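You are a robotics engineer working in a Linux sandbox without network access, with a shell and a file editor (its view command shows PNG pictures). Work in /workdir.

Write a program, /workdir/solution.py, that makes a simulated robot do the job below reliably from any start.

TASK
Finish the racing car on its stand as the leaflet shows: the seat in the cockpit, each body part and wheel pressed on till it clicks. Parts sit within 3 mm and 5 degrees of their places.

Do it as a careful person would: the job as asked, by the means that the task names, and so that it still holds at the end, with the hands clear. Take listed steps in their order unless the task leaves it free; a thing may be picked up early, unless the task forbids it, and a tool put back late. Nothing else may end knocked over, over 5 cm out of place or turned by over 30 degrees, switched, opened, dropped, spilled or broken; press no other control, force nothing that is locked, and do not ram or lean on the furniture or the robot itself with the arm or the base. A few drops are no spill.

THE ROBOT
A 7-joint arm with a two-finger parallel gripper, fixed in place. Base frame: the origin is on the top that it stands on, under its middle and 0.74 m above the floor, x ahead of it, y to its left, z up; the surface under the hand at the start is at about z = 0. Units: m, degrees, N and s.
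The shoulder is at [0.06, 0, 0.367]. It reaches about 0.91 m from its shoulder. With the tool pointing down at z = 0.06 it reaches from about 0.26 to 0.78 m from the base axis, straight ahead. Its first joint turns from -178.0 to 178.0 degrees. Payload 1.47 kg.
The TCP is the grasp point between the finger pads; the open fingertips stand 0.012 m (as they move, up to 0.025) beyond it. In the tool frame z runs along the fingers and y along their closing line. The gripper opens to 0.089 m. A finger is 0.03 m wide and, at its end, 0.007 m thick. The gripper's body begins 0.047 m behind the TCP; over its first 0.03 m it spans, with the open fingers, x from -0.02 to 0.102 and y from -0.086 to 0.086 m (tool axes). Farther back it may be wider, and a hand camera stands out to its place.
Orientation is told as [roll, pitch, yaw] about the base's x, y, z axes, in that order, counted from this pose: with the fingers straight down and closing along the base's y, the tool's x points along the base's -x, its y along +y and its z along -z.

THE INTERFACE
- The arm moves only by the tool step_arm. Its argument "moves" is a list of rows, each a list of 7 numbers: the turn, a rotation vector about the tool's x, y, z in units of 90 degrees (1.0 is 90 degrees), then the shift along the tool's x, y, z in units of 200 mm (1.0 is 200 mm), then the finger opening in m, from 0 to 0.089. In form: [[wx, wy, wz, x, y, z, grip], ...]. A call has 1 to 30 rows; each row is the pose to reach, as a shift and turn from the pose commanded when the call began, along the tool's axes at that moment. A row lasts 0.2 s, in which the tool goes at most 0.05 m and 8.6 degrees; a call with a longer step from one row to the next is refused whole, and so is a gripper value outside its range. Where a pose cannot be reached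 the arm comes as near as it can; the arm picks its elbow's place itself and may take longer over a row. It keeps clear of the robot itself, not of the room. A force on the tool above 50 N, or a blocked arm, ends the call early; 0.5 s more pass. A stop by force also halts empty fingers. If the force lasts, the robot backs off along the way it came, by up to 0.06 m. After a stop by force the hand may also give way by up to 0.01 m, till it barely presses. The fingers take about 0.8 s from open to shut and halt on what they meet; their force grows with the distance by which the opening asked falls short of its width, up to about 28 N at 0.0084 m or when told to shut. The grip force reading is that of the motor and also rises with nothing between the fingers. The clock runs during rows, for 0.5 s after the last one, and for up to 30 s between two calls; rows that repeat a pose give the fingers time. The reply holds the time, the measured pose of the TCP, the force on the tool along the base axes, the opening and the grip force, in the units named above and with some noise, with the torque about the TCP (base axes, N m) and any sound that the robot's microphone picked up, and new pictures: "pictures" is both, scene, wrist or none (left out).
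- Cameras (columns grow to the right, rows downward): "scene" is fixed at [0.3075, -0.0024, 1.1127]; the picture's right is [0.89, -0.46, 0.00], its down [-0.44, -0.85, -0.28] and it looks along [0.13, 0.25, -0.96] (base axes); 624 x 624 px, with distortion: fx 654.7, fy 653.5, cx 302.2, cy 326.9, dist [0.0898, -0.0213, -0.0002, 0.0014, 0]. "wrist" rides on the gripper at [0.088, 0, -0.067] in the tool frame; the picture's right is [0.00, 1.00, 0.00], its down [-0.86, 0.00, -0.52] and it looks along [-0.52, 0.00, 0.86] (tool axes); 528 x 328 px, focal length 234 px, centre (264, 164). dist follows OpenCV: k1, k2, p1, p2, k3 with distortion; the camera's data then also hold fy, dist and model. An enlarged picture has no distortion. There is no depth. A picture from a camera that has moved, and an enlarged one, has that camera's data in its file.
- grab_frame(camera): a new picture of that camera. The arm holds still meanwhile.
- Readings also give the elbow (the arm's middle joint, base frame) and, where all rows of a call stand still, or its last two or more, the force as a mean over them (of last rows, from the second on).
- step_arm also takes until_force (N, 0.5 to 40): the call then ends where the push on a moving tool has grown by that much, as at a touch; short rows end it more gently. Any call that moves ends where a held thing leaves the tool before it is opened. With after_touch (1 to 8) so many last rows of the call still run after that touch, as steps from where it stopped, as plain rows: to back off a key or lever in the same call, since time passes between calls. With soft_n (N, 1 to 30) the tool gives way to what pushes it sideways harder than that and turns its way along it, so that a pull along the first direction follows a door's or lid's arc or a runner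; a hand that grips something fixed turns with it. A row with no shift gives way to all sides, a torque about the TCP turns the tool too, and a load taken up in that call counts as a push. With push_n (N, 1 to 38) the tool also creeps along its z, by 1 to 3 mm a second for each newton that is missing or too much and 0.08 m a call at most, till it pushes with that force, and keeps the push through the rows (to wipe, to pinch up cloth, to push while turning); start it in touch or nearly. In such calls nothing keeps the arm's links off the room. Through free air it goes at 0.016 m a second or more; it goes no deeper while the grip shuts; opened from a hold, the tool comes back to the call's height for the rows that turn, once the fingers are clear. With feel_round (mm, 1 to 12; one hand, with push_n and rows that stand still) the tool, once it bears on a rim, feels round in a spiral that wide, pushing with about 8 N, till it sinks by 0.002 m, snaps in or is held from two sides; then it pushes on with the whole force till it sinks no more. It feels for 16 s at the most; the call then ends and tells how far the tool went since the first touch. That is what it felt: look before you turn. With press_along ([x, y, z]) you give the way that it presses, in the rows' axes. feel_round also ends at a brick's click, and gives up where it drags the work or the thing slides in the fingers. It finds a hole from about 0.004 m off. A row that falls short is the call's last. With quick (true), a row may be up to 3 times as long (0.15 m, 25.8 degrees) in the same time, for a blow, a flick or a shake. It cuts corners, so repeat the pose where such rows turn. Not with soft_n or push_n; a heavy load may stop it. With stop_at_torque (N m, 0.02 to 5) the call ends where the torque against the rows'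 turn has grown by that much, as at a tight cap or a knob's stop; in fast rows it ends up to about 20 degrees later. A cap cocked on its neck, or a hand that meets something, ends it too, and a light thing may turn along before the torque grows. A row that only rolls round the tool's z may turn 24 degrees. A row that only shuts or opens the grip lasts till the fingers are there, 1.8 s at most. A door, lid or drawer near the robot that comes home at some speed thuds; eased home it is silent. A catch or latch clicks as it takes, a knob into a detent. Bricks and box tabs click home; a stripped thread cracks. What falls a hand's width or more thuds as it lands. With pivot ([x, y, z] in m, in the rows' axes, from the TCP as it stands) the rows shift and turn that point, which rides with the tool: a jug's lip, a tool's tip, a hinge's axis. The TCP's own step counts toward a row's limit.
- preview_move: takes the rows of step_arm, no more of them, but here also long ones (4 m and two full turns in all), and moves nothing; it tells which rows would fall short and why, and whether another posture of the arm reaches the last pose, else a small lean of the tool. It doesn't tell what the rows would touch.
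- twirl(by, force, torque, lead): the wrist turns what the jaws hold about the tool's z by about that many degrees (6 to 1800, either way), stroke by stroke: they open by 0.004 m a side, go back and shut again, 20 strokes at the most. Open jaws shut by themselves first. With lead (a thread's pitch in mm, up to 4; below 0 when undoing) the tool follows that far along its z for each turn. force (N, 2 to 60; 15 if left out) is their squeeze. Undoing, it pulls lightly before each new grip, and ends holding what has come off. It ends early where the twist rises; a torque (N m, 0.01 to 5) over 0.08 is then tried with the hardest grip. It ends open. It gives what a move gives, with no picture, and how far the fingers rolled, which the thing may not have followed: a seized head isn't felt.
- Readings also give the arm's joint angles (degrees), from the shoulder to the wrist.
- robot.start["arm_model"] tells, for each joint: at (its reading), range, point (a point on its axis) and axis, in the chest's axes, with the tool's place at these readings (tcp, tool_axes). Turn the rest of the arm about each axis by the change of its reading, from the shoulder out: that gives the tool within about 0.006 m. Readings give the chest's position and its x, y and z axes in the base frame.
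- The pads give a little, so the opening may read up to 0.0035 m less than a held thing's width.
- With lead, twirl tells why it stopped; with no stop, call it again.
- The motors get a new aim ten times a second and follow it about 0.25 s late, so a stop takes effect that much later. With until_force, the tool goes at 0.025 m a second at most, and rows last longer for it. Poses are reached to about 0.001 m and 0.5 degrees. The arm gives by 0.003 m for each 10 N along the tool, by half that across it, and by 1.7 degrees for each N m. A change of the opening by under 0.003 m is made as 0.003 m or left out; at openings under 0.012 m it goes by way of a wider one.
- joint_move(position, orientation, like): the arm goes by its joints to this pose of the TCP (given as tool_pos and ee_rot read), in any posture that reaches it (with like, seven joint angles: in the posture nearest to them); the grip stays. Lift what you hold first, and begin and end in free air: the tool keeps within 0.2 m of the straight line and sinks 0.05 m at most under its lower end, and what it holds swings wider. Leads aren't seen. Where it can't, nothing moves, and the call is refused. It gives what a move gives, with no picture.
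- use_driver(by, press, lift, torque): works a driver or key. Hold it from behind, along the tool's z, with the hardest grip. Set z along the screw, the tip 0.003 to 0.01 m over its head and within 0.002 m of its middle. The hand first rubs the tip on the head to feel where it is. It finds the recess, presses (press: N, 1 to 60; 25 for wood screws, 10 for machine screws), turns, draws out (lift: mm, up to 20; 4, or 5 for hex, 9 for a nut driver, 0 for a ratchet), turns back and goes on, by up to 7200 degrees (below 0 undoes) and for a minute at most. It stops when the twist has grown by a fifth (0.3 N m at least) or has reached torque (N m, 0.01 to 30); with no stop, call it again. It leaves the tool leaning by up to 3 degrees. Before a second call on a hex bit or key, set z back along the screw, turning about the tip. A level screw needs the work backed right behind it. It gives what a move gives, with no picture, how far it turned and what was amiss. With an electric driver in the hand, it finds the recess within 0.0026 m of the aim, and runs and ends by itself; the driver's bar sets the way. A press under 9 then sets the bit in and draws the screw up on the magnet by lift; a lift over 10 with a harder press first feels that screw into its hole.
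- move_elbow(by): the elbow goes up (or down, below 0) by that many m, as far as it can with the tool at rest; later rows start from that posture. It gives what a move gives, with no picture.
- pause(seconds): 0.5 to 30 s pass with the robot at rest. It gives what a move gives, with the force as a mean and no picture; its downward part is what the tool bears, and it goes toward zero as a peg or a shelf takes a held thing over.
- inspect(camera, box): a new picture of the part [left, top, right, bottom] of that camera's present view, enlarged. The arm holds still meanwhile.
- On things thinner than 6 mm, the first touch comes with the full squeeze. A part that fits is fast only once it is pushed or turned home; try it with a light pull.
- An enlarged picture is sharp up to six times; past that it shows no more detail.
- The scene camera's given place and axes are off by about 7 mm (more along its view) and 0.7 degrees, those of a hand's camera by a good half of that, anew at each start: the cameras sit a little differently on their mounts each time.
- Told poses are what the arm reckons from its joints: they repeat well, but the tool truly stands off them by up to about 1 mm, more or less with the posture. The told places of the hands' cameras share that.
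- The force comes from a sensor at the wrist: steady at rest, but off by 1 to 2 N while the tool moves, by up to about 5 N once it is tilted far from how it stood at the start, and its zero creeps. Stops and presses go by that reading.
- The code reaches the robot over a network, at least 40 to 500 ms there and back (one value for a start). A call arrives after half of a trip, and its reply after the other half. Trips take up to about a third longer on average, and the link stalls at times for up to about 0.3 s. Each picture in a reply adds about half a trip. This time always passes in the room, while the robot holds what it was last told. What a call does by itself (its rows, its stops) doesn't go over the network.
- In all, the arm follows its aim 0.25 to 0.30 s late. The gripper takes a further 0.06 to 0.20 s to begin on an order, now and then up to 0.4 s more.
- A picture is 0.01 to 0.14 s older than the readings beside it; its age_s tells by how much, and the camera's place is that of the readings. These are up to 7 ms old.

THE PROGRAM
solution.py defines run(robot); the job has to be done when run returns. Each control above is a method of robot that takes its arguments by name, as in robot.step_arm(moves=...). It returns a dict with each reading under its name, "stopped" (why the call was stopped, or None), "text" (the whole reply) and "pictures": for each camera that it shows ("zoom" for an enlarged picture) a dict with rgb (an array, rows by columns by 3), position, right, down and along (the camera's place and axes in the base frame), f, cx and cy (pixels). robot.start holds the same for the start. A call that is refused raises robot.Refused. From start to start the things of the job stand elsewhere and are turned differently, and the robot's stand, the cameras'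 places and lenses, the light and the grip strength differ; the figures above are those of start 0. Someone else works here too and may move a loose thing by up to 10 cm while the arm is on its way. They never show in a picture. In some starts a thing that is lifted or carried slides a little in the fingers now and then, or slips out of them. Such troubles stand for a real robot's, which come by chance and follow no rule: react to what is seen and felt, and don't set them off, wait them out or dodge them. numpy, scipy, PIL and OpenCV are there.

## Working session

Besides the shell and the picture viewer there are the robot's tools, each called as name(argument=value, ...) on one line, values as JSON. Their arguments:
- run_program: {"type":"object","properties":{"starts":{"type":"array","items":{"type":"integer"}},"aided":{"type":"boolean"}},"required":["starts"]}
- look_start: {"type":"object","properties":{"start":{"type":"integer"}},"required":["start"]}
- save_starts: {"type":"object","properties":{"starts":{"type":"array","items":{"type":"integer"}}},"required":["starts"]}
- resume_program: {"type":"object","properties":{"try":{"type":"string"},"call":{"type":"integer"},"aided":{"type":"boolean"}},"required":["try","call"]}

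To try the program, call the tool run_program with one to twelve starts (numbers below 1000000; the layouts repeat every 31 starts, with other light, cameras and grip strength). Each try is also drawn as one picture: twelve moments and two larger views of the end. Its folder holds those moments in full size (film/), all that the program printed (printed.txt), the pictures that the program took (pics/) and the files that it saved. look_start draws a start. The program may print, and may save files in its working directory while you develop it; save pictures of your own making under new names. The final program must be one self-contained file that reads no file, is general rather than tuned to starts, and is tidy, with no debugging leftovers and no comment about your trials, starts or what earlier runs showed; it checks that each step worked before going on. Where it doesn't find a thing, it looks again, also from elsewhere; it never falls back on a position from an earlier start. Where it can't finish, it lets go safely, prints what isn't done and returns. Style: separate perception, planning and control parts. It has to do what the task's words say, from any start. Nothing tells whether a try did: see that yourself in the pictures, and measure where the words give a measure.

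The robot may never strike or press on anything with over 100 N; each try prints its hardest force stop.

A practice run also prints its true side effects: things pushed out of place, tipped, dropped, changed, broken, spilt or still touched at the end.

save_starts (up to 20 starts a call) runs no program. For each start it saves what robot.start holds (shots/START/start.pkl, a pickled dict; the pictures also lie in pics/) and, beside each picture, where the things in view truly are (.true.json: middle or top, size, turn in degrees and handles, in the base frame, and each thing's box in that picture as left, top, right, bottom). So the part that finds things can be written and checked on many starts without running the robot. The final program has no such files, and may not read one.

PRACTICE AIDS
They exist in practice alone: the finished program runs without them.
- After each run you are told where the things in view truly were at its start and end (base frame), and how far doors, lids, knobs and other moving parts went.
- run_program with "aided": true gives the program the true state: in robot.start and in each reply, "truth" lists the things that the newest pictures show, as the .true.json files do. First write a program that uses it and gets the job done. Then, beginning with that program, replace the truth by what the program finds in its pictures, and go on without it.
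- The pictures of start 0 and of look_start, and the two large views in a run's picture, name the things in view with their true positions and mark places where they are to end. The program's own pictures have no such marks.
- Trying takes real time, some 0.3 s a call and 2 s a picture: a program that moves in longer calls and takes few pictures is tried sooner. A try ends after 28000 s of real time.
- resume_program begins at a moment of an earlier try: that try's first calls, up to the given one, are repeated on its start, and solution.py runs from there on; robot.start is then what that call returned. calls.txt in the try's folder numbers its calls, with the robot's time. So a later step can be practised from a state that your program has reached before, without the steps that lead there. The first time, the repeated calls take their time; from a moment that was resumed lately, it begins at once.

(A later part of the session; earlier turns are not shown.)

```bash
cd /workdir; cat src/70_job*
```

```text
# ======================================================================
# Control: the job
# ======================================================================

ATTEMPTS = 12
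WIDE_VIEW = 0.07
GRAZE, LIGHT_TOUCH, TOUCH, TUG, PRESS_FORCES = 2.2, 3.5, 6.0, 15.0, (26.0, 32.0, 38.0)
# The part in the tool's axes, its width between the fingers, and how often it may still be tried on with this grip.
Held = namedtuple("Held", "load width tries")


class Builder:
    def __init__(self, robot):
        self.arm = Arm(robot)
        self.eyes = Lookout(robot, self.arm)
        self.planner = Planner(robot.start)
        self.held = self.last_spot = None
        self.misses = 0

    # ---- getting about

    def way_to(self, spot):
        arm, eyes = self.arm, self.eyes
        things = eyes.obstacles() + ([eyes.car] if eyes.car else [])
        poses = route(arm.polar(), spot, arm.opening, self.held and self.held.load, things)
        if poses is None:
            raise NoWay("there is no way there")
        return poses

    def travel(self, goal):
        """Takes the hand over everything to a pose in free air, mending the arm's posture where that is amiss."""
        arm = self.arm
        if self.planner.joints.solve(goal) is None:
            raise NoWay("that is out of reach")
        for mend in (self.straighten_elbow, self.reset_posture, None):
            poses = self.way_to(to_polar(goal))
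            if arm.can_follow(poses) and not (mend and arm.wrist_flipped()):
                break
            if mend is None:
                raise NoWay("the arm can't go that way")
            mend()
        if not arm.follow(poses):
            raise Trouble("the arm was stopped on its way")
        self.straighten_elbow()

    def has_drifted(self):
        """Whether the joints stand far from the posture that the planner counts on."""
        angles = self.planner.joints.solve(self.arm.aim)
        return self.arm.wrist_flipped() or (angles is not None and np.abs(angles - self.arm.joints).max() > 20)

    def straighten_elbow(self):
        if self.has_drifted():
            self.arm.raise_elbow()

    def reset_posture(self):
        """Lifts the hand high and there swings the joints back to the usual posture."""
        arm, (azimuth, _, _, twist, _, _) = self.arm, self.arm.polar()
        if self.has_drifted():
            arm.follow(self.way_to(np.array([azimuth, 0.4, 0.35, twist, 0, 0])))
            usual = from_polar(azimuth, 0.4, 0.35, np.clip(twist % 360, 90, 270))
            if arm.tool[2, 3] > 0.3:
                arm.swing(usual, self.planner.joints.solve(usual))

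    def lookout_pose(self, azimuth):
        return from_polar(np.clip(azimuth, -150, 150), 0.44, LOOKOUT_HEIGHT, 180, 0, -27)

    def looking_at(self, point, distance, twist):
        """An upright tool pose from which the camera has the point in the upper middle of its picture."""
        tool = pose(from_polar(bearing(point), 0, 0, twist)[:3, :3])
        return shift(point - carry(tool @ self.eyes.camera, [0, -0.1 * distance, distance])) @ tool

    # ---- getting to know the bench

    def find_car(self):
        eyes, ahead = self.eyes, bearing(self.arm.tool[:3, 3])
        eyes.car = find_chassis(eyes.first)
        if eyes.car:
            ahead = bearing(eyes.car.middle)
        first = self.lookout_pose(ahead)
        self.arm.swing(first, self.planner.joints.solve(first))
        for offset in (0, 35, -35, -70, 70, 105, -105):
            self.travel(self.lookout_pose(ahead + offset))
            eyes.car = find_chassis(eyes.look())
            if eyes.car:
                return
        raise Trouble("the chassis is nowhere to be seen")

    def get_bearings(self):
        """Finds the car and the leaflet, and calibrates the camera on the chassis."""
        self.find_car()
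        eyes, views = self.eyes, []
        for offset in (0, 25, -25, 45):
            self.travel(self.lookout_pose(bearing(eyes.car.middle) + offset))
            views.append(eyes.look())
            if offset == 0:
                whole = eyes.view_of(eyes.car)
            eyes.leaflet = find_leaflet(views, eyes.car)
            if eyes.leaflet and offset:
                break
        if eyes.leaflet is None:
            raise Trouble("the leaflet is nowhere to be seen")
        close, middle = [whole], carry(eyes.car.pose, [0, -0.02, 0.04])
        for twist in (100, 260, 140, 220):
            self.travel(self.looking_at(middle, 0.25, twist))
            close.append(eyes.look())
            if len(close) > 2 and eyes.calibrate(close):
                break
        else:
            raise Trouble("the chassis doesn't show clearly enough")
        for view in views:
            view.camera = view.told @ eyes.mount
        eyes.leaflet = find_leaflet(views, eyes.car) or eyes.leaflet

    def viewpoints(self, point):
        """Three tool poses from which a spot on the table is seen from different sides."""
        tools = [self.lookout_pose(bearing(point))]
        for twist in (110, 250):
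            spot = to_polar(self.looking_at(point * [1, 1, 0], 0.4, twist))
            tools.append(from_polar(spot[0], np.clip(spot[1], 0.3, 0.6), *spot[2:]))
        return tools

    def search(self):
        """Looks over the table, from one spot after another, till no part is missing."""
        eyes, near = self.eyes, self.last_spot
        tools = [] if near is None else list(np.roll(self.viewpoints(near), -self.misses, axis=0))
        tools += [self.lookout_pose(bearing(eyes.car.middle) + offset) for offset in (0, 35, -35, 65, -65)]
        for across, along in itertools.product((0, -0.25, 0.25), (-0.15, 0.02)):
            tools += self.viewpoints(carry(eyes.car.pose, [across, along, 0]))[1:]
        for tool in tools:
            if not eyes.missing():
                return
            with contextlib.suppress(Trouble):
                self.travel(tool)
                self.arm.set_grip(FULL_OPENING)
                eyes.take_stock(eyes.look(), near)
        eyes.may_be_tipped.update(eyes.missing())

    # ---- taking a part

    def part_for(self, where):
        """The loose part for a place; of two wheels, the one on that side of the car."""
        parts = [body for body in self.eyes.loose if body.name == where.part]
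        outward = (self.eyes.car.pose @ where.pose)[:3, 0]
        return max(parts, key=lambda body: body.middle @ outward, default=None)

    def plan_pick(self, part, present=None):
        eyes = self.eyes
        pick = self.planner.pick(part, eyes.place_of(part), eyes.car, eyes.obstacles(but=part), present)
        if pick is None:
            eyes.loose.remove(part)
            self.planner.failed.clear()
            self.last_spot, self.misses = part.middle, self.misses + 1
            self.draw_out(part)
            raise Trouble("no grip is to be had")
        return pick

    def draw_out(self, part):
        """Sets the shut fingertips on a part that lies hemmed in, and draws it over the table into the open."""
        arm, eyes = self.arm, self.eyes
        for tool, draw in itertools.islice(self.planner.drags(part, [eyes.car] + eyes.obstacles()), 5):
            with contextlib.suppress(NoWay):
                self.travel(shift(0, 0, 0.1) @ tool)
                break
        else:
            return
        eyes.may_be_tipped.add(part.name)
        arm.set_grip(0.0)
        before = tool @ shift(0, 0, -0.06)
        if arm.go(before, 0.05, until_force=TOUCH) and arm.go(shift(0, 0, 6 * MM) @ tool, 0.025, until_force=TOUCH):
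            if arm.push(-EZ, GRAZE, 0.012):
                arm.wipe(draw, TOUCH)
        arm.go(arm.aim @ shift(0, 0, -0.06), 0.05)

    def approach(self, part):
        """Brings the open hand over a part and looks again, till a grip is planned from right above it."""
        arm, eyes = self.arm, self.eyes
        pick = self.plan_pick(part)
        for _ in range(5):
            above = pick.grip.tool @ shift(0, 0, -APPROACH)
            roomy = room([above], WIDE_VIEW, None, [eyes.car] + eyes.obstacles(), 0.012) >= 0.012
            try:
                arm.set_grip(max(pick.opening, WIDE_VIEW * roomy))
                self.travel(above)
            except Trouble:
                self.planner.failed.add(pick.grip.key)
                raise
            self.last_spot = part.middle
            seen = eyes.refine(part)
            eyes.take_stock(eyes.look(), self.last_spot, but=seen)
            part = seen or self.part_for(eyes.place_of(part))
            if part is None:
                self.planner.tried[pick.grip.kind] += 1
                raise Trouble("it has been moved")
            former, pick = pick, self.plan_pick(part, pick.grip.tool)
            if agree(arm.aim, pick.grip.tool @ shift(0, 0, -APPROACH), 0.015, 15):
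                if arm.can_follow(line(arm.aim, pick.grip.tool)):
                    return part, pick
                self.planner.failed.add(pick.grip.key)
                pick = self.plan_pick(part)
            elif former.grip.key != pick.grip.key:
                self.planner.failed.add(former.grip.key)
        raise Trouble("there is no good approach")

    def close_on(self, part, pick):
        """Goes down round a part, shuts the fingers and looks how it sits in them."""
        arm, eyes, grip = self.arm, self.eyes, pick.grip
        above = grip.tool @ shift(0, 0, -APPROACH)
        self.planner.tried[grip.kind] += 1
        arm.grip = pick.opening
        arm.follow(line(arm.aim, above) + [above] * 2 + line(above, grip.tool @ shift(0, 0, -0.04), 0.02))
        seen = eyes.refine(part)
        if seen is None or seen.off(part) > 5.5 * MM:
            arm.go(above)
            raise Trouble("it has been moved")
        arm.go_by((seen.middle - part.middle) * [0.7, 0.7, 0] + 0.02 * grip.tool[:3, 2], 0.05, until_force=TOUCH)
        aslant = 0.0 if grip.firm else min(0.4 * apart(np.eye(4), grip.swivel)[1], 5) * MM
        if arm.go(arm.aim @ shift(0, 0, 0.02), 0.025, until_force=TOUCH) and arm.squeeze(grip.width, aslant):
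            eyes.loose.remove(seen)
            gripped = seen.at(grip.swivel @ seen.pose)
            load = in_hand(gripped, arm.tool)
            self.held = Held(eyes.load_taken(load) or load, grip.width, 2 * grip.firm)
            return
        self.planner.failed.add(grip.key)
        eyes.may_be_tipped.add(part.name)
        arm.set_grip(max(pick.opening, arm.opening + RELEASE))
        arm.go(above)
        raise Trouble("the fingers missed it")

    def take(self, where):
        """Picks up the part for a place, or else the one that is in its way, and lifts it clear."""
        arm, eyes = self.arm, self.eyes
        if where.part in eyes.missing():
            self.search()
        part = self.part_for(where)
        if part is None:
            self.misses += 2
            raise Trouble("it is nowhere to be seen")
        part, pick = self.approach(self.planner.first_to_take(part, where, eyes.car, eyes.obstacles(but=part)))
        self.close_on(part, pick)
        if pick.draw.any():
            arm.go_by(pick.draw * EZ, 0.02)
            if not arm.go_by(pick.draw * [1, 1, 0], 0.025, until_force=TOUCH):
                self.back_out(part, pick)
        rise = self.planner.clear_rise(arm.aim, self.held.load, arm.opening, [eyes.car] + eyes.obstacles())
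        lifted = shift(rise * EZ) @ arm.aim
        if not any(arm.go(lifted, 0.025, until_force=TOUCH) for _ in range(2)):
            self.back_out(part, pick)

    def back_out(self, part, pick):
        """Returns a part that has caught on something to where it lay, for another grip."""
        arm, tool = self.arm, pick.grip.tool
        arm.go(shift(0, 0, tool[2, 3] + MM - arm.aim[2, 3]) @ arm.aim, 0.02, until_force=TOUCH)
        arm.go(tool, 0.02, until_force=TOUCH)
        self.let_go(-APPROACH * tool[:3, 2])
        self.planner.failed.add(pick.grip.key)
        self.eyes.loose.append(part)
        raise Trouble("it doesn't come up freely")

    def check_load(self):
        """Looks how the part sits in the fingers now, and returns that view."""
        arm, eyes, load = self.arm, self.eyes, self.held.load
        view = eyes.view_of(load.at(arm.tool @ load.pose))
        seen = eyes.load_in(view, load)
        self.held = self.held._replace(load=seen or load)
        if seen is None or not agree(seen.pose, load.pose, 5 * MM, 4):
            self.held = self.held._replace(tries=0)
            raise Trouble("it has shifted in the fingers")
        return view

    # ---- putting a part down

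    def let_go(self, *retreats):
        self.arm.set_grip(self.held.width + RELEASE)
        self.held, self.last_spot = None, self.arm.tool[:3, 3]
        for retreat in retreats:
            self.arm.go_by(retreat, 0.04)

    def lower(self):
        """Lowers the held part till it touches, and leaves it there; returns the tool's pose at the touch."""
        arm = self.arm
        for _ in range(10):
            if arm.push(-EZ, LIGHT_TOUCH):
                break
        touch = arm.aim
        arm.go_by(MM * EZ, 0.02)
        self.let_go(retreat_from(touch))
        return touch

    def set_down(self):
        """Puts the held part on the table, as nearly upright as the hand allows, where it can be gripped anew."""
        arm, eyes, (load, width, _) = self.arm, self.eyes, self.held
        where = eyes.place_of(load)
        for stance in self.planner.spare_spots(load, width, where, eyes.car, eyes.obstacles(), arm.tool[:3, 3]):
            with contextlib.suppress(NoWay):
                self.travel(shift(0, 0, 0.015) @ stance.tool)
                break
        else:
            raise Trouble("there is no room to put it down")
        if not agree(self.lower(), stance.tool, 4 * MM, 5) or stance.fall:
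            eyes.may_be_tipped.add(load.name)
        else:
            eyes.loose.append(stance.rest)

    # ---- mounting a part

    def holding_at(self, where, car, offset):
        return car @ shift(offset) @ where.pose @ inverse(self.held.load.pose)

    def line_up(self, where):
        """Brings the held part before its place; returns the car's pose as seen from there."""
        arm, eyes = self.arm, self.eyes
        outward = -inward_at(where, eyes.car.pose)
        self.travel(shift(0.015 * outward) @ self.holding_at(where, eyes.car.pose, where.hover))
        self.check_load()
        load, width, _ = self.held
        if self.planner.mounting_cost(load, width, where, eyes.car, eyes.obstacles()) >= DETOUR:
            raise Trouble("it has turned in the fingers")
        if not arm.go(self.holding_at(where, eyes.car.pose, where.hover), 0.025, until_force=TOUCH):
            arm.go_by(0.02 * outward)
            raise Trouble("something is in the way")
        view = self.check_load()
        return eyes.car_seen_in(view, load.at(arm.tool @ self.held.load.pose)).pose

    def slip_on(self, where, car):
        """Slides the held part into its place as far as a light push takes it, feeling for the way if need be."""
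        arm, inward, clicks = self.arm, inward_at(where, car), self.arm.clicks
        entry, home = self.holding_at(where, car, where.entry), self.holding_at(where, car, np.zeros(3))
        before, well_on = shift(-4 * MM * inward) @ entry, min(0.36 * np.linalg.norm(where.entry), 5 * MM)
        arm.follow(line(arm.aim, before, 2 * MM) + line(before, entry, 2 * MM))
        for width in (0, 2, 4):
            if width:
                arm.feel(inward, width)
            arm.push(inward, TOUCH)
            if arm.clicks > clicks or (home - arm.tool)[:3, 3] @ inward < well_on:
                return
        arm.go_by(-0.02 * inward, 0.02)
        raise Trouble("it doesn't go on")

    def seat_in(self, where, car):
        """Dips a front corner of the seat into the cockpit, feels for the walls, rights the seat and lowers it."""
        arm, (across, along, up) = self.arm, car[:3, :3].T
        corner = squared(self.held.load).pose @ shift(SEAT_CORNER)
        home = car @ where.pose @ shift(SEAT_CORNER)

        def holding(spot, tip):
            return pose(home[:3, :3] @ rotation(tip * SEAT_TIP), spot) @ inverse(corner)

        arm.go(holding(home[:3, 3] + where.entry[2] * up + 3.5 * MM * (along - across), 1.0), 0.02)
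        arm.push(-up, GRAZE, 0.01)
        dipped = (arm.tool @ corner)[:3, 3] @ up
        arm.go_by(MM * up)
        if all(arm.push(way, GRAZE, 0.01) for way in (across, -along) * 2):
            spot, play = (arm.tool @ corner)[:3, 3], 0.4 * MM * (along - across)
            arm.follow([holding(spot + (1 - tip) * play, tip) for tip in np.linspace(1, 0, 9)], until_force=TOUCH)
            for force in (LIGHT_TOUCH, TOUCH):
                arm.push(-up, force, 0.02)
                if dipped - (arm.tool @ corner)[:3, 3] @ up > SEAT_SINKS:
                    return
        arm.go_by(0.025 * up, 0.02)
        raise Trouble("it doesn't go in")

    def press(self, inward, clicks):
        """Presses harder and harder till there have been more clicks than these; tells whether there have."""
        for force in PRESS_FORCES:
            if self.arm.clicks == clicks:
                self.arm.push(inward, force)
        return self.arm.clicks > clicks

    def press_bare(self, where, home, inward, clicks):
        """Presses with the fingertips on a part that is in its place but has not clicked; tells whether it does."""
        arm, before = self.arm, shift(-0.04 * inward) @ home
        arm.set_grip(PRESSING_GAPS.get(where.part, 0.0))
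        arm.follow(line(arm.aim, shift(0, 0, 0.05) @ before) + line(shift(0, 0, 0.05) @ before, before, 0.01))
        if not arm.push(inward, TOUCH):
            arm.push(inward, TOUCH)
        clicked = self.press(inward, clicks)
        arm.go_by(-0.015 * inward, 0.05)
        arm.go(shift(0, 0, 0.07) @ home)
        arm.set_grip(FULL_OPENING)
        return clicked

    def mount(self, where):
        """Puts the held part in its place, presses it on, lets go and looks whether it is there."""
        arm, eyes = self.arm, self.eyes
        self.held = self.held._replace(tries=self.held.tries - 1)
        car, clicks = self.line_up(where), arm.clicks
        needs_click = where.part != "seat"
        (self.slip_on if needs_click else self.seat_in)(where, car)
        inward, home = inward_at(where, car), self.holding_at(where, car, np.zeros(3))
        clicked = needs_click and self.press(inward, clicks)
        if not clicked and is_wheel(self.held.load) and arm.go_by(-0.02 * inward, 0.02, until_force=TUG):
            raise Trouble("it doesn't click, and comes off again")
        self.let_go(car[:3, :3] @ where.aside / 2 + 3 * MM * EZ, 0.067 * EZ)
        arm.set_grip(FULL_OPENING)
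        body, in_place = eyes.part_on_car(where)
        if needs_click and not clicked and body is not None:
            clicked = self.press_bare(where, home, inward, clicks)
            body, in_place = eyes.part_on_car(where)
        if clicked or (in_place and not needs_click):
            eyes.note_mounted(where)
            return
        eyes.may_be_tipped.add(where.part)
        eyes.loose += [body] if body is not None else []
        raise Trouble("it isn't home")

    # ---- the whole job

    def note_if_dropped(self):
        """Tries the grip, and gives the held part up as fallen if the fingers find nothing."""
        arm = self.arm
        with contextlib.suppress(Trouble):
            arm.squeeze(self.held.width)
        if arm.opening < arm.grip + 4 * MM:
            self.eyes.may_be_tipped.add(self.held.load.name)
            self.held, self.last_spot = None, arm.tool[:3, 3]

    def finish(self, where):
        """Does one step of the leaflet; tells whether it is done."""
        eyes, self.misses = self.eyes, 0
        self.planner.tried.clear()
        for _ in range(ATTEMPTS):
            if self.misses > 4:
                break
            try:
                if self.held is None:
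                    self.take(where)
                load, width, tries = self.held
                if (load.name == where.part and tries > 0
                        and self.planner.mounting_cost(load, width, where, eyes.car, eyes.obstacles()) < DETOUR):
                    self.mount(where)
                    return True
                self.set_down()
            except Trouble as trouble:
                print(f"{where.title}: {trouble}")
                if self.held is not None:
                    self.note_if_dropped()
        return False

    def stand_clear(self):
        """Puts down what the hand still holds, and lifts the hand away from everything."""
        arm = self.arm
        for free_hand in (self.set_down, self.lower):
            if self.held is not None:
                with contextlib.suppress(Trouble):
                    free_hand()
        azimuth, radius, height, twist, _, _ = arm.polar()
        with contextlib.suppress(Trouble):
            self.travel(from_polar(azimuth, np.clip(radius, 0.32, 0.42), max(height, 0.28), np.clip(twist, 30, 330)))


def run(robot):
    builder = Builder(robot)
    try:
        builder.get_bearings()
        builder.search()
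        builder.eyes.note_cradles()
        for where in STEPS:
            if not builder.finish(where):
                break
    except Trouble as trouble:
        print(f"Stopped: {trouble}")
    builder.stand_clear()
    left = [where.title for where in builder.eyes.to_do]
    print("Not done: " + ", ".join(left) if left else "Done: the car is finished")
```

```bash
cd /workdir; cat src/10_geometry.py src/20_shapes.py
```

```text
"""Builds the racing car on its stand, in the order of the leaflet.

The hand's camera is calibrated on the bare chassis, and the loose parts are found by laying their shapes on the
pictures. Each part is looked at again before it is gripped, once it is in the fingers and at its place; it is slid
on with a light push and pressed till it clicks. A part that has been moved, has slipped or has fallen is searched
for, set upright on the table if need be, and taken anew.
"""
import contextlib
import functools
import itertools
import math
from collections import Counter, namedtuple

import cv2
import numpy as np
from scipy.spatial import ConvexHull

MM = 0.001
EX, EY, EZ = np.eye(3)


# ======================================================================
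# Geometry: poses are 4 x 4 matrices, things are unions of convex solids
# ======================================================================

def pose(rotation=np.eye(3), position=(0.0, 0.0, 0.0)):
    matrix = np.eye(4)
    matrix[:3, :3], matrix[:3, 3] = rotation, position
    return matrix


def shift(*xyz):
    return pose(position=xyz[0] if len(xyz) == 1 else xyz)


def unit(vectors):
    return vectors / np.maximum(np.linalg.norm(vectors, axis=-1, keepdims=True), 1e-12)


def rotation(vector):
    return cv2.Rodrigues(np.array(vector, float))[0]


def rotation_vector(matrix):
    return cv2.Rodrigues(np.ascontiguousarray(matrix[:3, :3]))[0].ravel()


def turn(axis, degrees):
    return pose(rotation(np.asarray(axis) * math.radians(degrees)))


def hinge_between(first, second):
    """Axis and degrees of the least turn that takes one unit vector to another."""
    axis = np.cross(first, second)
    if np.linalg.norm(axis) < 1e-6:
        axis = np.cross(first, EX if abs(first[0]) < 0.9 else EY)
    return axis / np.linalg.norm(axis), math.degrees(math.acos(np.clip(first @ second, -1.0, 1.0)))


def turn_onto(first, second):
    return turn(*hinge_between(first, second))


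def nudge(six):
    """The pose for three shifts followed by a rotation vector."""
    return pose(rotation(six[3:6]), six[:3])


def inverse(matrix):
    return pose(matrix[:3, :3].T, -matrix[:3, :3].T @ matrix[:3, 3])


def carry(matrix, points):
    return np.asarray(points) @ matrix[:3, :3].T + matrix[:3, 3]


def heading(matrix):
    """Degrees by which a pose's y axis is turned about the vertical."""
    return math.degrees(math.atan2(-matrix[0, 1], matrix[1, 1]))


def apart(first, second):
    """Distance (m) and angle (degrees) between two poses."""
    step = inverse(first) @ second
    return np.linalg.norm(step[:3, 3]), math.degrees(np.linalg.norm(rotation_vector(step)))


def agree(first, second, distance, degrees):
    return bool(np.less(apart(first, second), (distance, degrees)).all())


def wrap(degrees):
    return (degrees + 180.0) % 360.0 - 180.0


class Solid:
    """A convex piece, given by points in mm. Its outline is matched to pictures unless it is plain."""

    def __init__(self, stuff, points, plain=False):
        self.stuff, self.plain = stuff, plain
        self.points = np.array(points, float) * MM
        self.planes = np.unique(ConvexHull(self.points).equations.round(7), axis=0)
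        self.middle = (self.points.min(0) + self.points.max(0)) / 2
        self.radius = np.linalg.norm(self.points - self.middle, axis=1).max()

    def hit(self, eye, rays):
        """How far each ray from the eye runs till it enters the solid; infinite where it misses."""
        gaps = self.planes[:, :3] @ eye + self.planes[:, 3]
        rates = rays @ self.planes[:, :3].T
        rates[np.abs(rates) < 1e-9] = 1e-9
        runs = -gaps / rates
        enter = np.where(rates < 0, runs, 0.0).max(1)
        leave = np.where(rates > 0, runs, np.inf).min(1)
        return np.where(enter < leave, enter, np.inf)

    def gap(self, points):
        """How far all the points lie outside one and the same face."""
        return ((points @ self.planes[:, :3].T).min(0) + self.planes[:, 3]).max()


class Body:
    """A named shape at a pose, with the views in which it has been seen there."""

    def __init__(self, name, solids, where=np.eye(4)):
        self.name, self.solids, self.pose, self.seen_in = name, solids, where, []
        self.points = [carry(where, solid.points) for solid in solids]
        self.lows = np.array([points.min(0) for points in self.points])
        self.highs = np.array([points.max(0) for points in self.points])
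        self.low, self.high = self.lows.min(0), self.highs.max(0)
        self.middle = (self.low + self.high) / 2

    def at(self, where):
        return Body(self.name, self.solids, where)

    def off(self, other):
        """How far the same shape at another pose is off this one, at its farthest point."""
        return np.linalg.norm(np.concatenate(self.points) - np.concatenate(other.points), axis=1).max()

    def gap(self, others, enough):
        """A lower bound on the distance from the other bodies, negative in a clash; at most what is enough."""
        least = enough
        for other in others:
            if max((other.low - self.high).max(), (self.low - other.high).max()) >= least:
                continue
            boxes = np.maximum(other.lows - self.highs[:, None], self.lows[:, None] - other.highs).max(2)
            into_own, into_other = inverse(self.pose), inverse(other.pose)
            for mine, theirs in np.argwhere(boxes < least):
                gap = max(boxes[mine, theirs], self.solids[mine].gap(carry(into_own, other.points[theirs])))
                if gap < least:
                    least = min(least, max(gap, other.solids[theirs].gap(carry(into_other, self.points[mine]))))
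        return least


def corners(x, y, z, bevel=0.0):
    """Corner points of a box with these ranges, its edges cut by the bevel."""
    if not bevel:
        return list(itertools.product(x, y, z))
    inner = [(low + bevel, high - bevel) for low, high in (x, y, z)]
    return corners(x, *inner[1:]) + corners(inner[0], y, inner[2]) + corners(*inner[:2], z)


def prism(x, outline):
    """Points of an outline in y and z, drawn out over a range of x."""
    return [(side, y, z) for side in x for y, z in outline]


def lathe(y, z, profile, sides=20):
    """Points of a round piece along x through (y, z); the profile lists (x, radius)."""
    angles = np.arange(sides) * 2 * math.pi / sides
    return [(x, y + r * math.cos(a), z + r * math.sin(a)) for x, r in profile for a in angles]


def loft(stations, squareness):
    """Points of a shell on a flat foot; the stations list (y, left, right, height)."""
    angles = np.radians([0, 6, 18, 32, 45, 58, 72, 84, 90])
    arch = np.c_[np.cos(angles), np.sin(angles)].clip(0) ** (2 / squareness)
    arch = np.r_[arch, arch[:-1] * [-1, 1]]
    return [((left + right) / 2 + (right - left) / 2 * across, y, height * up)
            for y, left, right, height in stations for across, up in arch]


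def mirrored(points):
    return [(-x, y, z) for x, y, z in points]


def both_sides(stuff, points, plain=False):
    return [Solid(stuff, points, plain), Solid(stuff, mirrored(points), plain)]


# ======================================================================
# The kit, in mm. The car's nose points along -y; parts stand on z = 0
# ======================================================================

def span(half, middle=0.0):
    return middle - half, middle + half


def stud(x, y, z):
    return (corners(span(3, x), span(7, y), (z, z + 4.9)) + corners(span(1.5, x), span(5.5, y), (z + 6.4,)))


def axle(y, collar):
    """Collar, stub and wishbones on both sides; the collar's outer face stands at x = collar."""
    wishbones = corners((10,), span(19, y), (33, 48)) + corners((collar - 5,), span(3, y), span(3, AXLE_HEIGHT))
    return (both_sides("dark", lathe(y, AXLE_HEIGHT, [(collar - 4.75, 5.9), (collar, 5.9)]))
            + both_sides("steel", lathe(y, AXLE_HEIGHT, [(collar, 2.9), (collar + 12.3, 2.9)], 8), plain=True)
            + both_sides("dark", wishbones, plain=True))


def tyre(ring, half):
    return ([Solid("dark", lathe(0, 0, [(-half, 18.4), (2 - half, 20.9), (half - 2, 20.9), (half, 18.4)], 32))]
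            + both_sides(ring, lathe(0, 0, [(half - 0.1, 18.05), (half + 0.05, 18.05)], 24))
            + both_sides("dark", lathe(0, 0, [(half - 0.1, 15.25), (half + 0.1, 15.25)], 24))
            + [Solid("gold", lathe(0, 0, [(half, HUB_RADIUS), (half + 0.15, HUB_RADIUS)], 16), plain=True)])


def symmetric_loft(stations, squareness):
    return loft([(y, -half, half, height) for y, half, height in stations], squareness)


AXLE_HEIGHT, HUB_RADIUS = 49.6, 12.5
FRONT_AXLE, REAR_AXLE = -82.7, 93.3
FLOOR_PLAN = [(16, -50.6), (41.9, -20.7), (41.9, 57.2), (16, 69.1)]
CHASSIS = [
    Solid("dark", corners(span(7.9), (-144.6, -100), (29.0, 32.7), 0.4)),
    Solid("dark", corners(span(11.85), (-102.5, -38.8), (31.0, 49.5), 1.1)),
    Solid("dark", corners(span(14.8), (5.4, 113.0), (30.7, 49.3), 1.1)),
    Solid("dark", corners(span(9.9), (110, 139.15), (33.5, 49.3), 1.1)),
    Solid("dark", [(side * x, y, z) for x, y in FLOOR_PLAN for side in (-1, 1) for z in (30.7, 33.25)]),
    Solid("brown", corners(span(33.9), (-73.7, 76.0), (0, 9.1), 0.4)),
    Solid("teal", corners(span(15), (-38.8, -32.15), (33.25, 55.5), 0.9)),
    Solid("teal", corners(span(15), (0.55, 5.4), (33.25, 55.5), 0.9)),
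    Solid("teal", corners(span(14), (-37, 4), (33.25, 36.0)), plain=True),
    *both_sides("teal", corners((10.4, 15), (-38.8, 5.4), (33.25, 55.5), 0.9)),
    *[Solid("white", stud(*at)) for at in [(0, -130.8, 32.7), (0, -72.75, 49.5), (0, 41.3, 49.3), (0, 125.25, 49.3),
                                           (28.55, 17.3, 33.25), (-28.55, 17.3, 33.25)]],
    *axle(FRONT_AXLE, 39.9),
    *axle(REAR_AXLE, 35.9),
]
SEAT = [
    Solid("yellow", corners(span(9.9), span(15.85), (0, 8.85), 0.9)),
    Solid("yellow", prism(span(9), [(0.15, 8.5), (15.85, 8.5), (15.9, 34.8), (15, 35.7), (9.7, 35.7), (8.8, 34.8)])
          + prism(span(9.9), [(1.05, 8.5), (14.95, 8.5), (15, 34.8), (9.7, 34.8)])),
]
POD = loft([(y, -12.8, outer, height) for y, outer, height in [
    (-28.4, 10.9, 20.1), (-25.4, 12.15, 22.5), (-19.3, 12.6, 23.05), (-8.1, 12.65, 22.6), (2, 12.6, 21.75),
    (10.15, 10.7, 19.3), (18.3, 7.5, 15.9), (28.4, -0.1, 9.45)]], 4.7)
NOSE = symmetric_loft([(-50.3, 4.3, 4.5), (-44.3, 6.1, 6.9), (-34.2, 7.85, 9.8), (-20.1, 9.5, 12.85), (0, 11.1, 15.7),
                       (25.2, 12.5, 17.4), (50.3, 13.6, 17.85)], 4.9)
COWL = symmetric_loft([(-50.45, 13.15, 32.9), (-46.4, 14.15, 35.2), (-38.4, 14.7, 35.2), (-26.2, 14.65, 33.0),
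                       (-12.1, 14.55, 29.4), (5, 12.9, 23.05), (28.3, 9.85, 14.3), (50.45, 6.05, 6.9)], 4.2)
AEROFOIL = [
    Solid("white", corners(span(8), (-9.6, 12.3), (0, 13), 0.7)),
    *both_sides("white", prism((8, 49.9), [(-13.3, 0.65), (-13.3, 1.65), (3.35, 3.6), (3.35, 2.1)])),
    *both_sides("teal", prism((13.1, 49.9), [(3.4, 4.65), (3.4, 3.45), (12.8, 9.3), (12.8, 10.5)])),
    *both_sides("white", prism((49.9, 52.3), [(-14.45, 0), (14, 0), (14.2, 14.8), (-2.2, 13.2), (-14.45, 6.1)])),
]
SPOILER = [
    *both_sides("teal", prism((26.1, 28.25), [(-7, 0), (9.5, 0), (13.55, 19), (13.6, 40.7), (-13.1, 38.7),
                                              (-13.1, 20.2)])),
    Solid("white", prism(span(26.1), [(-11.15, 28.85), (-11.15, 28.5), (1.45, 31.65), (1.45, 32.0)])),
    Solid("white", prism(span(26.1), [(1.9, 33.15), (1.9, 32.8), (12.55, 38.75), (12.55, 39.1)])),
    Solid("dark", corners(span(7.9), (-12.05, 9.5), (0, 9.9), 0.6)),
    Solid("dark", corners(span(26.1), (-6.7, 8.2), (9.1, 9.8))),
]
SHAPES = {
    "seat": SEAT, "right pod": [Solid("teal", POD)], "left pod": [Solid("teal", mirrored(POD))],
    "cowl": [Solid("white", COWL)], "aerofoil": AEROFOIL, "nose": [Solid("teal", NOSE)], "spoiler": SPOILER,
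    "front wheel": tyre("yellow", 10.5), "rear wheel": tyre("red", 13.5),
}
CRADLE = [Solid("wood", corners(span(18), span(15), (0, 1.5))),
          Solid("wood", corners(span(18), (11, 15), (0, 5))), Solid("wood", corners(span(18), (-15, -11), (0, 5)))]
LEAFLET = [Solid("white", prism(span(212.5), [(-3, 0), (139, 268), (148, 268), (160, 0)]), plain=True)]
ROBOT_STAND = Body("stand", [Solid("dark", corners((-235, 145), (-135, 225), (65, 100)), plain=True),
                             Solid("white", corners(span(75, 60), span(75), (100, 450)), plain=True)])
FULL_OPENING = 0.089
FINGER_ENDS = [0, 1, 3, 4]


def is_wheel(body):
    return body.name.endswith("wheel")


def tipped(body):
    """Degrees by which a part is off standing upright; a wheel stands on its tread."""
    if is_wheel(body):
        return math.degrees(math.asin(min(1.0, abs(body.pose[2, 0]))))
    return math.degrees(math.acos(np.clip(body.pose[2, 2], -1.0, 1.0)))


def is_upright(body):
    return tipped(body) < 10


def lies_flat(body):
    """Whether a part rests on the table alone, rather than being propped up on something."""
    slack = 3 if is_upright(body) else 9
    slant = min(hinge_between(body.pose[2, :3], rest.pose[2, :3])[1] for rest in resting(body.name))
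    return body.low[2] < 3.5 * MM and min(slant, tipped(body)) < slack


def spun_towards(wheel, direction):
    """A wheel turned on its axle so that its z axis comes nearest to the direction."""
    local = wheel.pose[:3, :3].T @ direction
    return wheel.at(wheel.pose @ turn(EX, math.degrees(math.atan2(-local[1], local[2]))))


def on_table(body):
    """The body moved so that it touches the table, with its middle over the origin."""
    return body.at(shift(*-body.middle[:2], -body.low[2]) @ body.pose)


@functools.cache
def balanced_points(name):
    """A part's outermost points, counted from its centre of mass."""
    points = np.concatenate([solid.points for solid in SHAPES[name]])
    wedges = np.concatenate([solid.points[ConvexHull(solid.points).simplices] for solid in SHAPES[name]])
    tips = np.concatenate([[solid.points.mean(0)] * len(ConvexHull(solid.points).simplices) for solid in SHAPES[name]])
    volumes = np.abs(np.linalg.det(wedges - tips[:, None]))
    return points[ConvexHull(points).vertices] - volumes @ (wedges.sum(1) + tips) / 4 / volumes.sum()


@functools.cache
def resting(name):
    """The ways in which a part can lie on the table, the upright one first."""
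    part, points = Body(name, SHAPES[name]), balanced_points(name)
    downs = [-EZ]
    faces = ConvexHull(points).equations
    for down in (EX, -EX) if is_wheel(part) else faces[np.argsort(-faces[:, 3]), :3]:
        ring = [down + 0.14 * np.cross(down, way) for way in itertools.product((-0.7, 0, 0.7), repeat=3)]
        heights = (points @ np.transpose(ring / np.linalg.norm(ring, axis=1, keepdims=True))).max(0)
        if (points @ down).max() < min(heights.min() + 1e-6, 45 * MM) and (np.array(downs) @ down).max() < 0.9:
            downs.append(down)
    return [on_table(part.at(turn_onto(down, -EZ))) for down in downs]


@functools.cache
def propped(name):
    """Rough guesses at how a part may lie when it has fallen on something: leaning on it, or on top of it."""
    leaning = [on_table(rest.at(turn(axis, angle) @ rest.pose)) for rest in resting(name)
               for axis in (EX, EY) for angle in (-30, 30)]
    return leaning + [rest.at(shift(0, 0, 0.04) @ rest.pose) for rest in resting(name) + leaning]


@functools.cache
def tumbles(name):
    """Directions in a part's axes that may point down as it is let go, such that it is sure how it comes to rest.

    Also gives for each the number of that way of lying, how far (mm) the part's middle falls for it, and the degrees
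    by which it may be off without falling another way."""
    points, rests = balanced_points(name), np.array([-rest.pose[2, :3] for rest in resting(name)])
    levels, angles = np.linspace(-1, 1, 1500), np.arange(1500) * math.pi * (3 - math.sqrt(5))
    downs = starts = np.c_[np.sqrt(1 - levels ** 2)[:, None] * np.c_[np.cos(angles), np.sin(angles)], levels]
    for stride in np.linspace(0.05, 0.005, 120):
        touching = points[(downs @ points.T).argmax(1)]
        downs = unit(downs - stride * unit(touching - downs * (touching * downs).sum(1, keepdims=True)))
    ends = np.where((downs @ rests.T).max(1) > 0.97, (downs @ rests.T).argmax(1), -1)
    starts, ends = np.r_[rests, starts], np.r_[np.arange(len(rests)), ends]
    heights = (starts @ points.T).max(1) / MM
    falls = heights - heights[ends]
    margins = np.degrees(np.arccos(np.where(ends[:, None] == ends, -1, starts @ starts.T).max(1)))
    sure = (ends >= 0) & ((margins > 14) | (falls == 0))
    return starts[sure], ends[sure], falls[sure], margins[sure]


def fingertip(opening):
    """How far the fingertips stand beyond the TCP; the fingers swing on links."""
    return math.sqrt(0.055 ** 2 - (opening / 2 - 0.009) ** 2) - 0.030


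@functools.cache
def hand_solids(millimetres):
    inner, tip = millimetres / 2, fingertip(millimetres * MM) / MM
    finger = [corners(span(16), (inner, inner + 7), (tip - 52, tip)),
              corners(span(9), (inner, inner + 7), (tip - 5,))
              + corners(span(9), (inner, inner + 14), (tip - 52, tip - 13)),
              corners(span(19), (max(inner - 6, 0), inner + 22), (tip - 40,))
              + corners(span(19), (0, inner + 42), (-80, min(tip - 52, -47)))]
    rest = [corners(span(38), span(52), (-140, -70)), corners((72, 105), span(17), (-90, -54)),
            corners((30, 90), span(17), (-135, -85)), corners((-63, -38), span(25), (-125, -78)),
            corners(span(48), span(48), (-290, -140), 14)]
    return [Solid("dark", points, plain=True)
            for points in finger + [[(x, -y, z) for x, y, z in points] for points in finger] + rest]


def hand(tool, opening):
    """The gripper with its camera and wrist, in the tool's axes."""
    return Body("hand", hand_solids(round(opening / MM)), tool)


def fingers(tool, opening):
    """The part of the hand that its camera sees."""
    return Body("hand", hand_solids(round(opening / MM))[:6], tool)
```

```bash
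cd /workdir; cat src/45_lookout.py src/60_arm.py
```

```text
# ======================================================================
# Perception: the hand's camera and what is known of the bench
# ======================================================================

ANY_STUFF = ["white", "teal", "yellow", "red", "dark"]
# How far things may be from where they are thought to be: three shifts (m) and three turns (rad).
CAR_LEEWAY = [0.6 * MM] * 3 + [0.002] * 3
JUST_GRIPPED = (2 * MM, 1.5 * MM, 0.15 * MM, 0.004, 0.003, 0.04)
ASKEW = (4 * MM, 2 * MM, 4 * MM, 0.1, 0.15, 0.1)
SLID = (3 * MM, 0.3 * MM, 3 * MM, 0.01, 0.1, 0.01)


class Lookout:
    """Takes the pictures, and keeps track of the car, the leaflet and the loose parts."""

    def __init__(self, robot, arm):
        self.robot, self.arm = robot, arm
        self.camera, self.mount = inverse(arm.tool) @ told_pose(robot.start["pictures"]["wrist"]), np.eye(4)
        self.first = self.view_in(robot.start, "wrist")
        self.car = self.leaflet = None
        self.loose, self.cradles = [], []
        self.to_do = list(STEPS)
        self.may_be_tipped = set()

    def view_in(self, reply, picture):
        return View(reply["pictures"][picture], self.camera, self.mount, self.arm.opening)

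    def look(self):
        return self.view_in(self.robot.grab_frame(camera="wrist"), "wrist")

    def close_up(self, points, border):
        """An enlarged view that takes in the points with a border (m) round them."""
        seen = carry(inverse(self.arm.tool @ self.camera @ self.mount), points)
        pixels, size = self.first.pixels(seen).clip(0, self.first.size), self.first.size
        wanted = np.ptp(pixels, axis=0) + 2 * border * self.first.f / max(seen[:, 2].mean(), 0.05)
        half = size / 2 * np.clip((wanted / size).max(), 1 / 6, 1)
        middle = ((pixels.min(0) + pixels.max(0)) / 2).clip(half, size - half)
        box = np.r_[middle - half, middle + half].round().astype(int).tolist()
        return self.view_in(self.robot.inspect(camera="wrist", box=box), "zoom")

    def view_of(self, body):
        return self.close_up(np.concatenate(body.points), 0.025)

    def around(self, but=None):
        return [body for body in [ROBOT_STAND, self.leaflet] + self.loose if body is not None and body is not but]

    def obstacles(self, but=None):
        """Everything beside the car that the hand has to keep off."""
        return self.around(but) + self.cradles

    def known(self, but=None):
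        """Everything that a view is expected to show."""
        return [self.car] + self.around(but)

    def calibrate(self, views):
        """Finds the camera's true place on the hand and the car's on the table, from views of the bare chassis."""
        level = shift(*self.car.pose[:2, 3], 0) @ turn(EZ, heading(self.car.pose))
        numbers, support, _ = adjust(
            CHASSIS, views, lambda numbers, view: inverse(view.told @ nudge(numbers[:6])) @ level @ nudge(numbers[6:]),
            lambda numbers, view: [(view.fingers.solids, inverse(view.told @ nudge(numbers[:6])) @ view.tool)],
            [0.005, 0.005, 0.008, 0.007, 0.007, 0.007, 0.01, 0.01, 0.3 * MM, 0.001, 0.001, 0.02],
            (0.016, 0.012, 0.008, 0.005, 0.003, 0.0015, 0.001))
        if support > 0.55:
            self.mount, self.car = nudge(numbers[:6]), self.car.at(level @ nudge(numbers[6:]))
            for view in views:
                view.camera = view.told @ self.mount
        return support > 0.55

    # ---- the loose parts

    def place_of(self, part):
        """The first free place on the car that takes a part like this."""
        return next(where for where in self.to_do if where.part == part.name)

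    def missing(self):
        names = [where.part for where in self.to_do]
        for body in self.loose:
            names.remove(body.name)
        return names

    def take_stock(self, view, near=None, but=None):
        """Forgets the parts that are gone from their spots, and examines anything new while some are missing."""
        for body in list(self.loose):
            if body is not but and view.overlooks(body.middle) and self.is_gone(body, view):
                self.loose.remove(body)
        near = self.car.middle if near is None else near
        patches = Evidence(view, self.known()).patches(ANY_STUFF, 0.015, 150, 12000)
        for spot, width in sorted(patches, key=lambda patch: math.dist(patch[0], near)):
            if self.missing() and view.overlooks(spot) and self.may_hold_part(spot) and width < 0.25:
                self.examine(spot, width)

    def is_gone(self, body, view):
        """Whether a part's spot is in sight, and shows nothing like it or shows it better a little way off."""
        pixels = view.project(np.concatenate(body.points))
        if not view.holds(pixels).all():
            return False
        evidence = Evidence(view, self.known(but=body))
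        if evidence.open[pixels[:, 1].astype(int), pixels[:, 0].astype(int)].mean() < 0.6:
            return False
        area, share, _ = evidence.judge([body], 2 * MM)[0]
        best, _, slid = evidence.judge([body], 0.03)[0]
        return share < 0.1 or (best > 1.3 * area + 60 and slid.off(body) > 6 * MM)

    def may_hold_part(self, spot):
        across, along, _ = carry(inverse(self.car.pose), spot)
        return abs(across) < 0.5 and -0.5 < along < 0.36 and 0.16 < math.hypot(*spot[:2]) < 0.92

    def lying(self, names):
        """The ways in which these parts may be lying."""
        return [body for name in sorted(set(names))
                for body in (resting(name) + propped(name) if name in self.may_be_tipped else resting(name)[:1])]

    def examine(self, spot, width):
        """Takes a close-up of a patch and notes the parts that it is made of."""
        half = max(width / 2, 0.03)
        close = self.close_up(spot + half * np.array([EX, -EX, EY, -EY]), 0.02)
        for _ in range(3):
            left = [(patch, size) for patch, size in Evidence(close, self.known()).patches(ANY_STUFF, 0.015, 120, 12000)
                    if math.dist(patch, spot) < half]
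            if not left or not self.missing():
                return
            widest = max(left, key=lambda patch: patch[1])
            body, _ = recognise([close], *widest, self.lying(self.missing()), self.known())
            if body is None:
                return
            body.seen_in = [close]
            self.loose.append(body)

    def note_cradles(self):
        """Marks the cradles that the wheels stand in."""
        self.cradles = [Body("cradle", CRADLE, shift(*body.middle[:2], 0) @ turn(EZ, heading(body.pose)))
                        for body in self.loose if is_wheel(body)]

    def refine(self, part):
        """The loose part as a close-up from near by shows it, or None where it isn't there.

        One view doesn't tell how high a propped part lies, so for that the earlier ones count too."""
        view, known = self.view_of(part), self.known(but=part)
        views = [view] if lies_flat(part) else [view] + part.seen_in
        body, support = fit(part, views, known, leeway(part), (0.005, 0.003, 0.0015, 0.001))
        if support < (0.65 if lies_flat(part) else 0.8):
            other, its_support = recognise(views, part.middle, 0.0, self.lying([part.name]), known)
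            body, support = (other, its_support) if its_support > support + 0.1 else (body, support)
        share = max([share for _, share, _ in Evidence(view, known).judge([body], 0)], default=0.0)
        self.loose.remove(part)
        if support < 0.4 or support + share / 2 < 0.62:
            return None
        body = facing_right(body, view) if is_wheel(body) else body
        body.seen_in = [view] + part.seen_in[-2:]
        self.loose.append(body)
        return body

    # ---- parts in the hand and on the car

    def fit_load(self, view, load, spreads, reach):
        """A part in the fingers fitted to a view, in the tool's axes, with the share of its outline that shows."""
        body, support = fit(load.at(view.tool @ load.pose), [view], self.known(), spreads,
                            (reach, reach / 2, 0.0015, 0.001), view.tool)
        return in_hand(body, view.tool), support

    def load_taken(self, load):
        """A part as it has settled between the fingers that just shut on it; None if that doesn't show."""
        view = self.view_of(load.at(self.arm.tool @ load.pose))
        fits = (self.fit_load(view, load, *leave) for leave in ((JUST_GRIPPED, 3 * MM), (ASKEW, 6 * MM)))
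        return next((body for body, support in fits if support > 0.5), None)

    def load_in(self, view, load):
        """A carried part as a view shows it, whether it has slid in the fingers or not; None if it doesn't show."""
        seen, support = self.fit_load(view, load, JUST_GRIPPED, 2 * MM)
        if support > 0.6 and agree(seen.pose, load.pose, 0.6 * MM, 1.0):
            return load
        slides = itertools.product(np.arange(-12, 13, 6) * MM, (-6 * MM, 0, 6 * MM), range(-24, 25, 12))
        guesses = [load.at(shift(x, 0, z) @ turn(EY, angle) @ load.pose) for x, z, angle in slides]
        fits = [(seen, support)] + [self.fit_load(view, guess, SLID, 4 * MM) for guess in guesses]
        seen, support = max(fits, key=lambda found: found[1] - np.dot(apart(found[0].pose, load.pose), (8, 0.008)))
        return seen if support > 0.45 else None

    def car_seen_in(self, view, part):
        """The car as it appears from where the arm stands now, with a part before it."""
        car, support = fit(self.car, [view], [part] + self.around(), CAR_LEEWAY, (0.002, 0.001, 0.001))
        return car if support > 0.4 else self.car

    def part_on_car(self, where):
        """The part as it is seen at its place, and whether it sits as it should; None where it isn't seen there."""
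        expected = Body(where.part, SHAPES[where.part], self.car.pose @ where.pose)
        view = self.view_of(expected)
        car = self.car_seen_in(view, expected)
        expected = expected.at(car.pose @ where.pose)
        if where.part == "seat":
            within, beside = Evidence(view, []).colour_round(expected, "yellow")
            return (expected, True) if within > 250 and beside < 70 else (None, False)
        spreads = [2 * MM, 0.7 * MM, 0.7 * MM] if is_wheel(expected) else [0.7 * MM, 0.7 * MM, 2 * MM]
        body, support = fit(expected, [view], [car] + self.around(), spreads + [0.03] * 3,
                            (0.005, 0.003, 0.0015, 0.001), car.pose)
        body = spun_towards(body, EZ) if is_wheel(body) else body
        return (body, agree(expected.pose, body.pose, 3 * MM, 5)) if support > 0.45 else (None, False)

    def note_mounted(self, where):
        added = [Solid(solid.stuff, carry(where.pose, solid.points) / MM, solid.plain) for solid in SHAPES[where.part]]
        self.car = Body("car", self.car.solids + added, self.car.pose)
        self.to_do = [other for other in self.to_do if other is not where]


# ======================================================================
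# Control: the arm
# ======================================================================

class Trouble(Exception):
    """A move or a check that did not come out as planned."""


class NoWay(Trouble):
    """A move that can't be made, and so wasn't begun."""


class Arm:
    """Moves the tool through poses in the base frame, and keeps track of the pose last commanded."""

    def __init__(self, robot):
        self.robot = robot
        self.grip, self.squeezing, self.clicks = FULL_OPENING, False, 0
        self.read(robot.start)

    def read(self, reply, aim=None):
        self.tool = tool_pose(reply["tool_pos"], reply["ee_rot"])
        self.joints = np.array(reply["joint angles"], float)
        self.opening = reply["gripper_width"]
        self.stopped = bool(reply["stopped"]) or "out of reach" in reply["text"]
        self.dropped = "left the tool" in (reply["stopped"] or "")
        self.clicks += any(line.startswith("heard") and ("snap" in line or "click" in line)
                           for line in reply["text"].splitlines())
        self.aim = self.tool if aim is None or self.stopped else aim

    def polar(self):
        """The present polar pose, its twist counted as the last joint stands."""
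        spot = to_polar(self.aim)
        joint = self.joints[6] + 180
        spot[3] = joint + wrap(spot[3] - joint)
        return spot

    def wrist_flipped(self):
        return self.joints[5] < 0 or abs(self.joints[4]) > 115

    def rows(self, poses):
        rows, last = [], np.zeros(3)
        for goal in poses:
            step = inverse(self.aim) @ goal
            vector = rotation_vector(step)
            if vector @ last < -1:
                vector *= 1 - 2 * math.pi / np.linalg.norm(vector)
            rows.append([*(vector / (math.pi / 2)).tolist(), *(step[:3, 3] / 0.2).tolist(), float(self.grip)])
            last = vector
        return rows

    def step(self, poses, **options):
        try:
            self.read(self.robot.step_arm(moves=self.rows(poses), **options), poses[-1])
        except self.robot.Refused as refusal:
            raise Trouble(f"a move was refused ({refusal})") from None
        if self.dropped and self.squeezing:
            raise Trouble("it slipped out of the fingers")

    def settle(self):
        """Gives the arm time to catch up, then counts on from where it stands if it still is off its aim."""
        while not agree(self.aim, self.tool, 1.5 * MM, 1.0):
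            off = apart(self.aim, self.tool)[0]
            self.step([self.aim] * 2)
            if apart(self.aim, self.tool)[0] > off - MM:
                break
        if not agree(self.aim, self.tool, 1.5 * MM, 1.0):
            self.aim = self.tool

    def follow(self, poses, **options):
        """Runs through the poses; tells whether it came to their end."""
        for first in range(0, len(poses), 24):
            self.step(poses[first:first + 24], **options)
            if self.stopped:
                return False
        self.settle()
        return not poses or agree(poses[-1], self.tool, 6 * MM, 2.5)

    def go(self, goal, speed=0.1, **options):
        return self.follow(line(self.aim, goal, 0.2 * speed), **options)

    def go_by(self, offset, speed=0.1, **options):
        return self.go(shift(offset) @ self.aim, speed, **options)

    def push(self, direction, force, reach=0.03):
        """Creeps along a direction till the tool meets that force and lets up; tells whether it met it."""
        self.step([shift(direction * reach * k / 30) @ self.aim for k in range(1, 31)], until_force=force)
        return self.stopped

    def feel(self, direction, width):
        """Feels round in a spiral so many mm wide while pushing lightly, till what is held sinks in."""
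        self.step([self.aim] * 30, push_n=9.0, feel_round=width, press_along=(self.aim[:3, :3].T @ direction).tolist())
        self.aim = self.tool

    def wipe(self, offset, force):
        """Bears down with that force, and keeps it up while moving level by an offset."""
        for way in (np.zeros(3), offset):
            self.step([shift(way * k / 25) @ self.aim for k in range(1, 26)], push_n=force,
                      press_along=(-self.aim[2, :3]).tolist())
            self.aim = self.tool

    def set_grip(self, opening):
        self.grip, self.squeezing = min(opening, FULL_OPENING), False
        self.step([self.aim] * 2)

    def squeeze(self, width, aslant=0.0):
        """Grips with the full force; tells whether something that wide, or wider for being aslant, is in the fingers.

        They are not told to shut, for their tips would then swing down onto the table if they missed."""
        self.set_grip(width - 14 * MM if width > 26 * MM else 0.0)
        self.step([self.aim] * 3)
        self.squeezing = True
        return -6 * MM < self.opening - width < 3 * MM + aslant

    def swing(self, goal, angles):
        """Goes to a pose by the joints, into the posture nearest to the angles; tells whether it could."""
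        try:
            self.read(self.robot.joint_move(position=goal[:3, 3].tolist(), orientation=tool_angles(goal).tolist(),
                                            like=angles.tolist()), goal)
        except self.robot.Refused:
            return False
        self.settle()
        return not self.stopped

    def raise_elbow(self):
        with contextlib.suppress(self.robot.Refused):
            self.read(self.robot.move_elbow(by=0.3), self.aim)

    def can_follow(self, poses):
        some = poses[::-1][::len(poses) // 30 + 1][::-1]
        try:
            return not some or "fall short" not in self.robot.preview_move(moves=self.rows(some))["text"]
        except self.robot.Refused:
            return False
```

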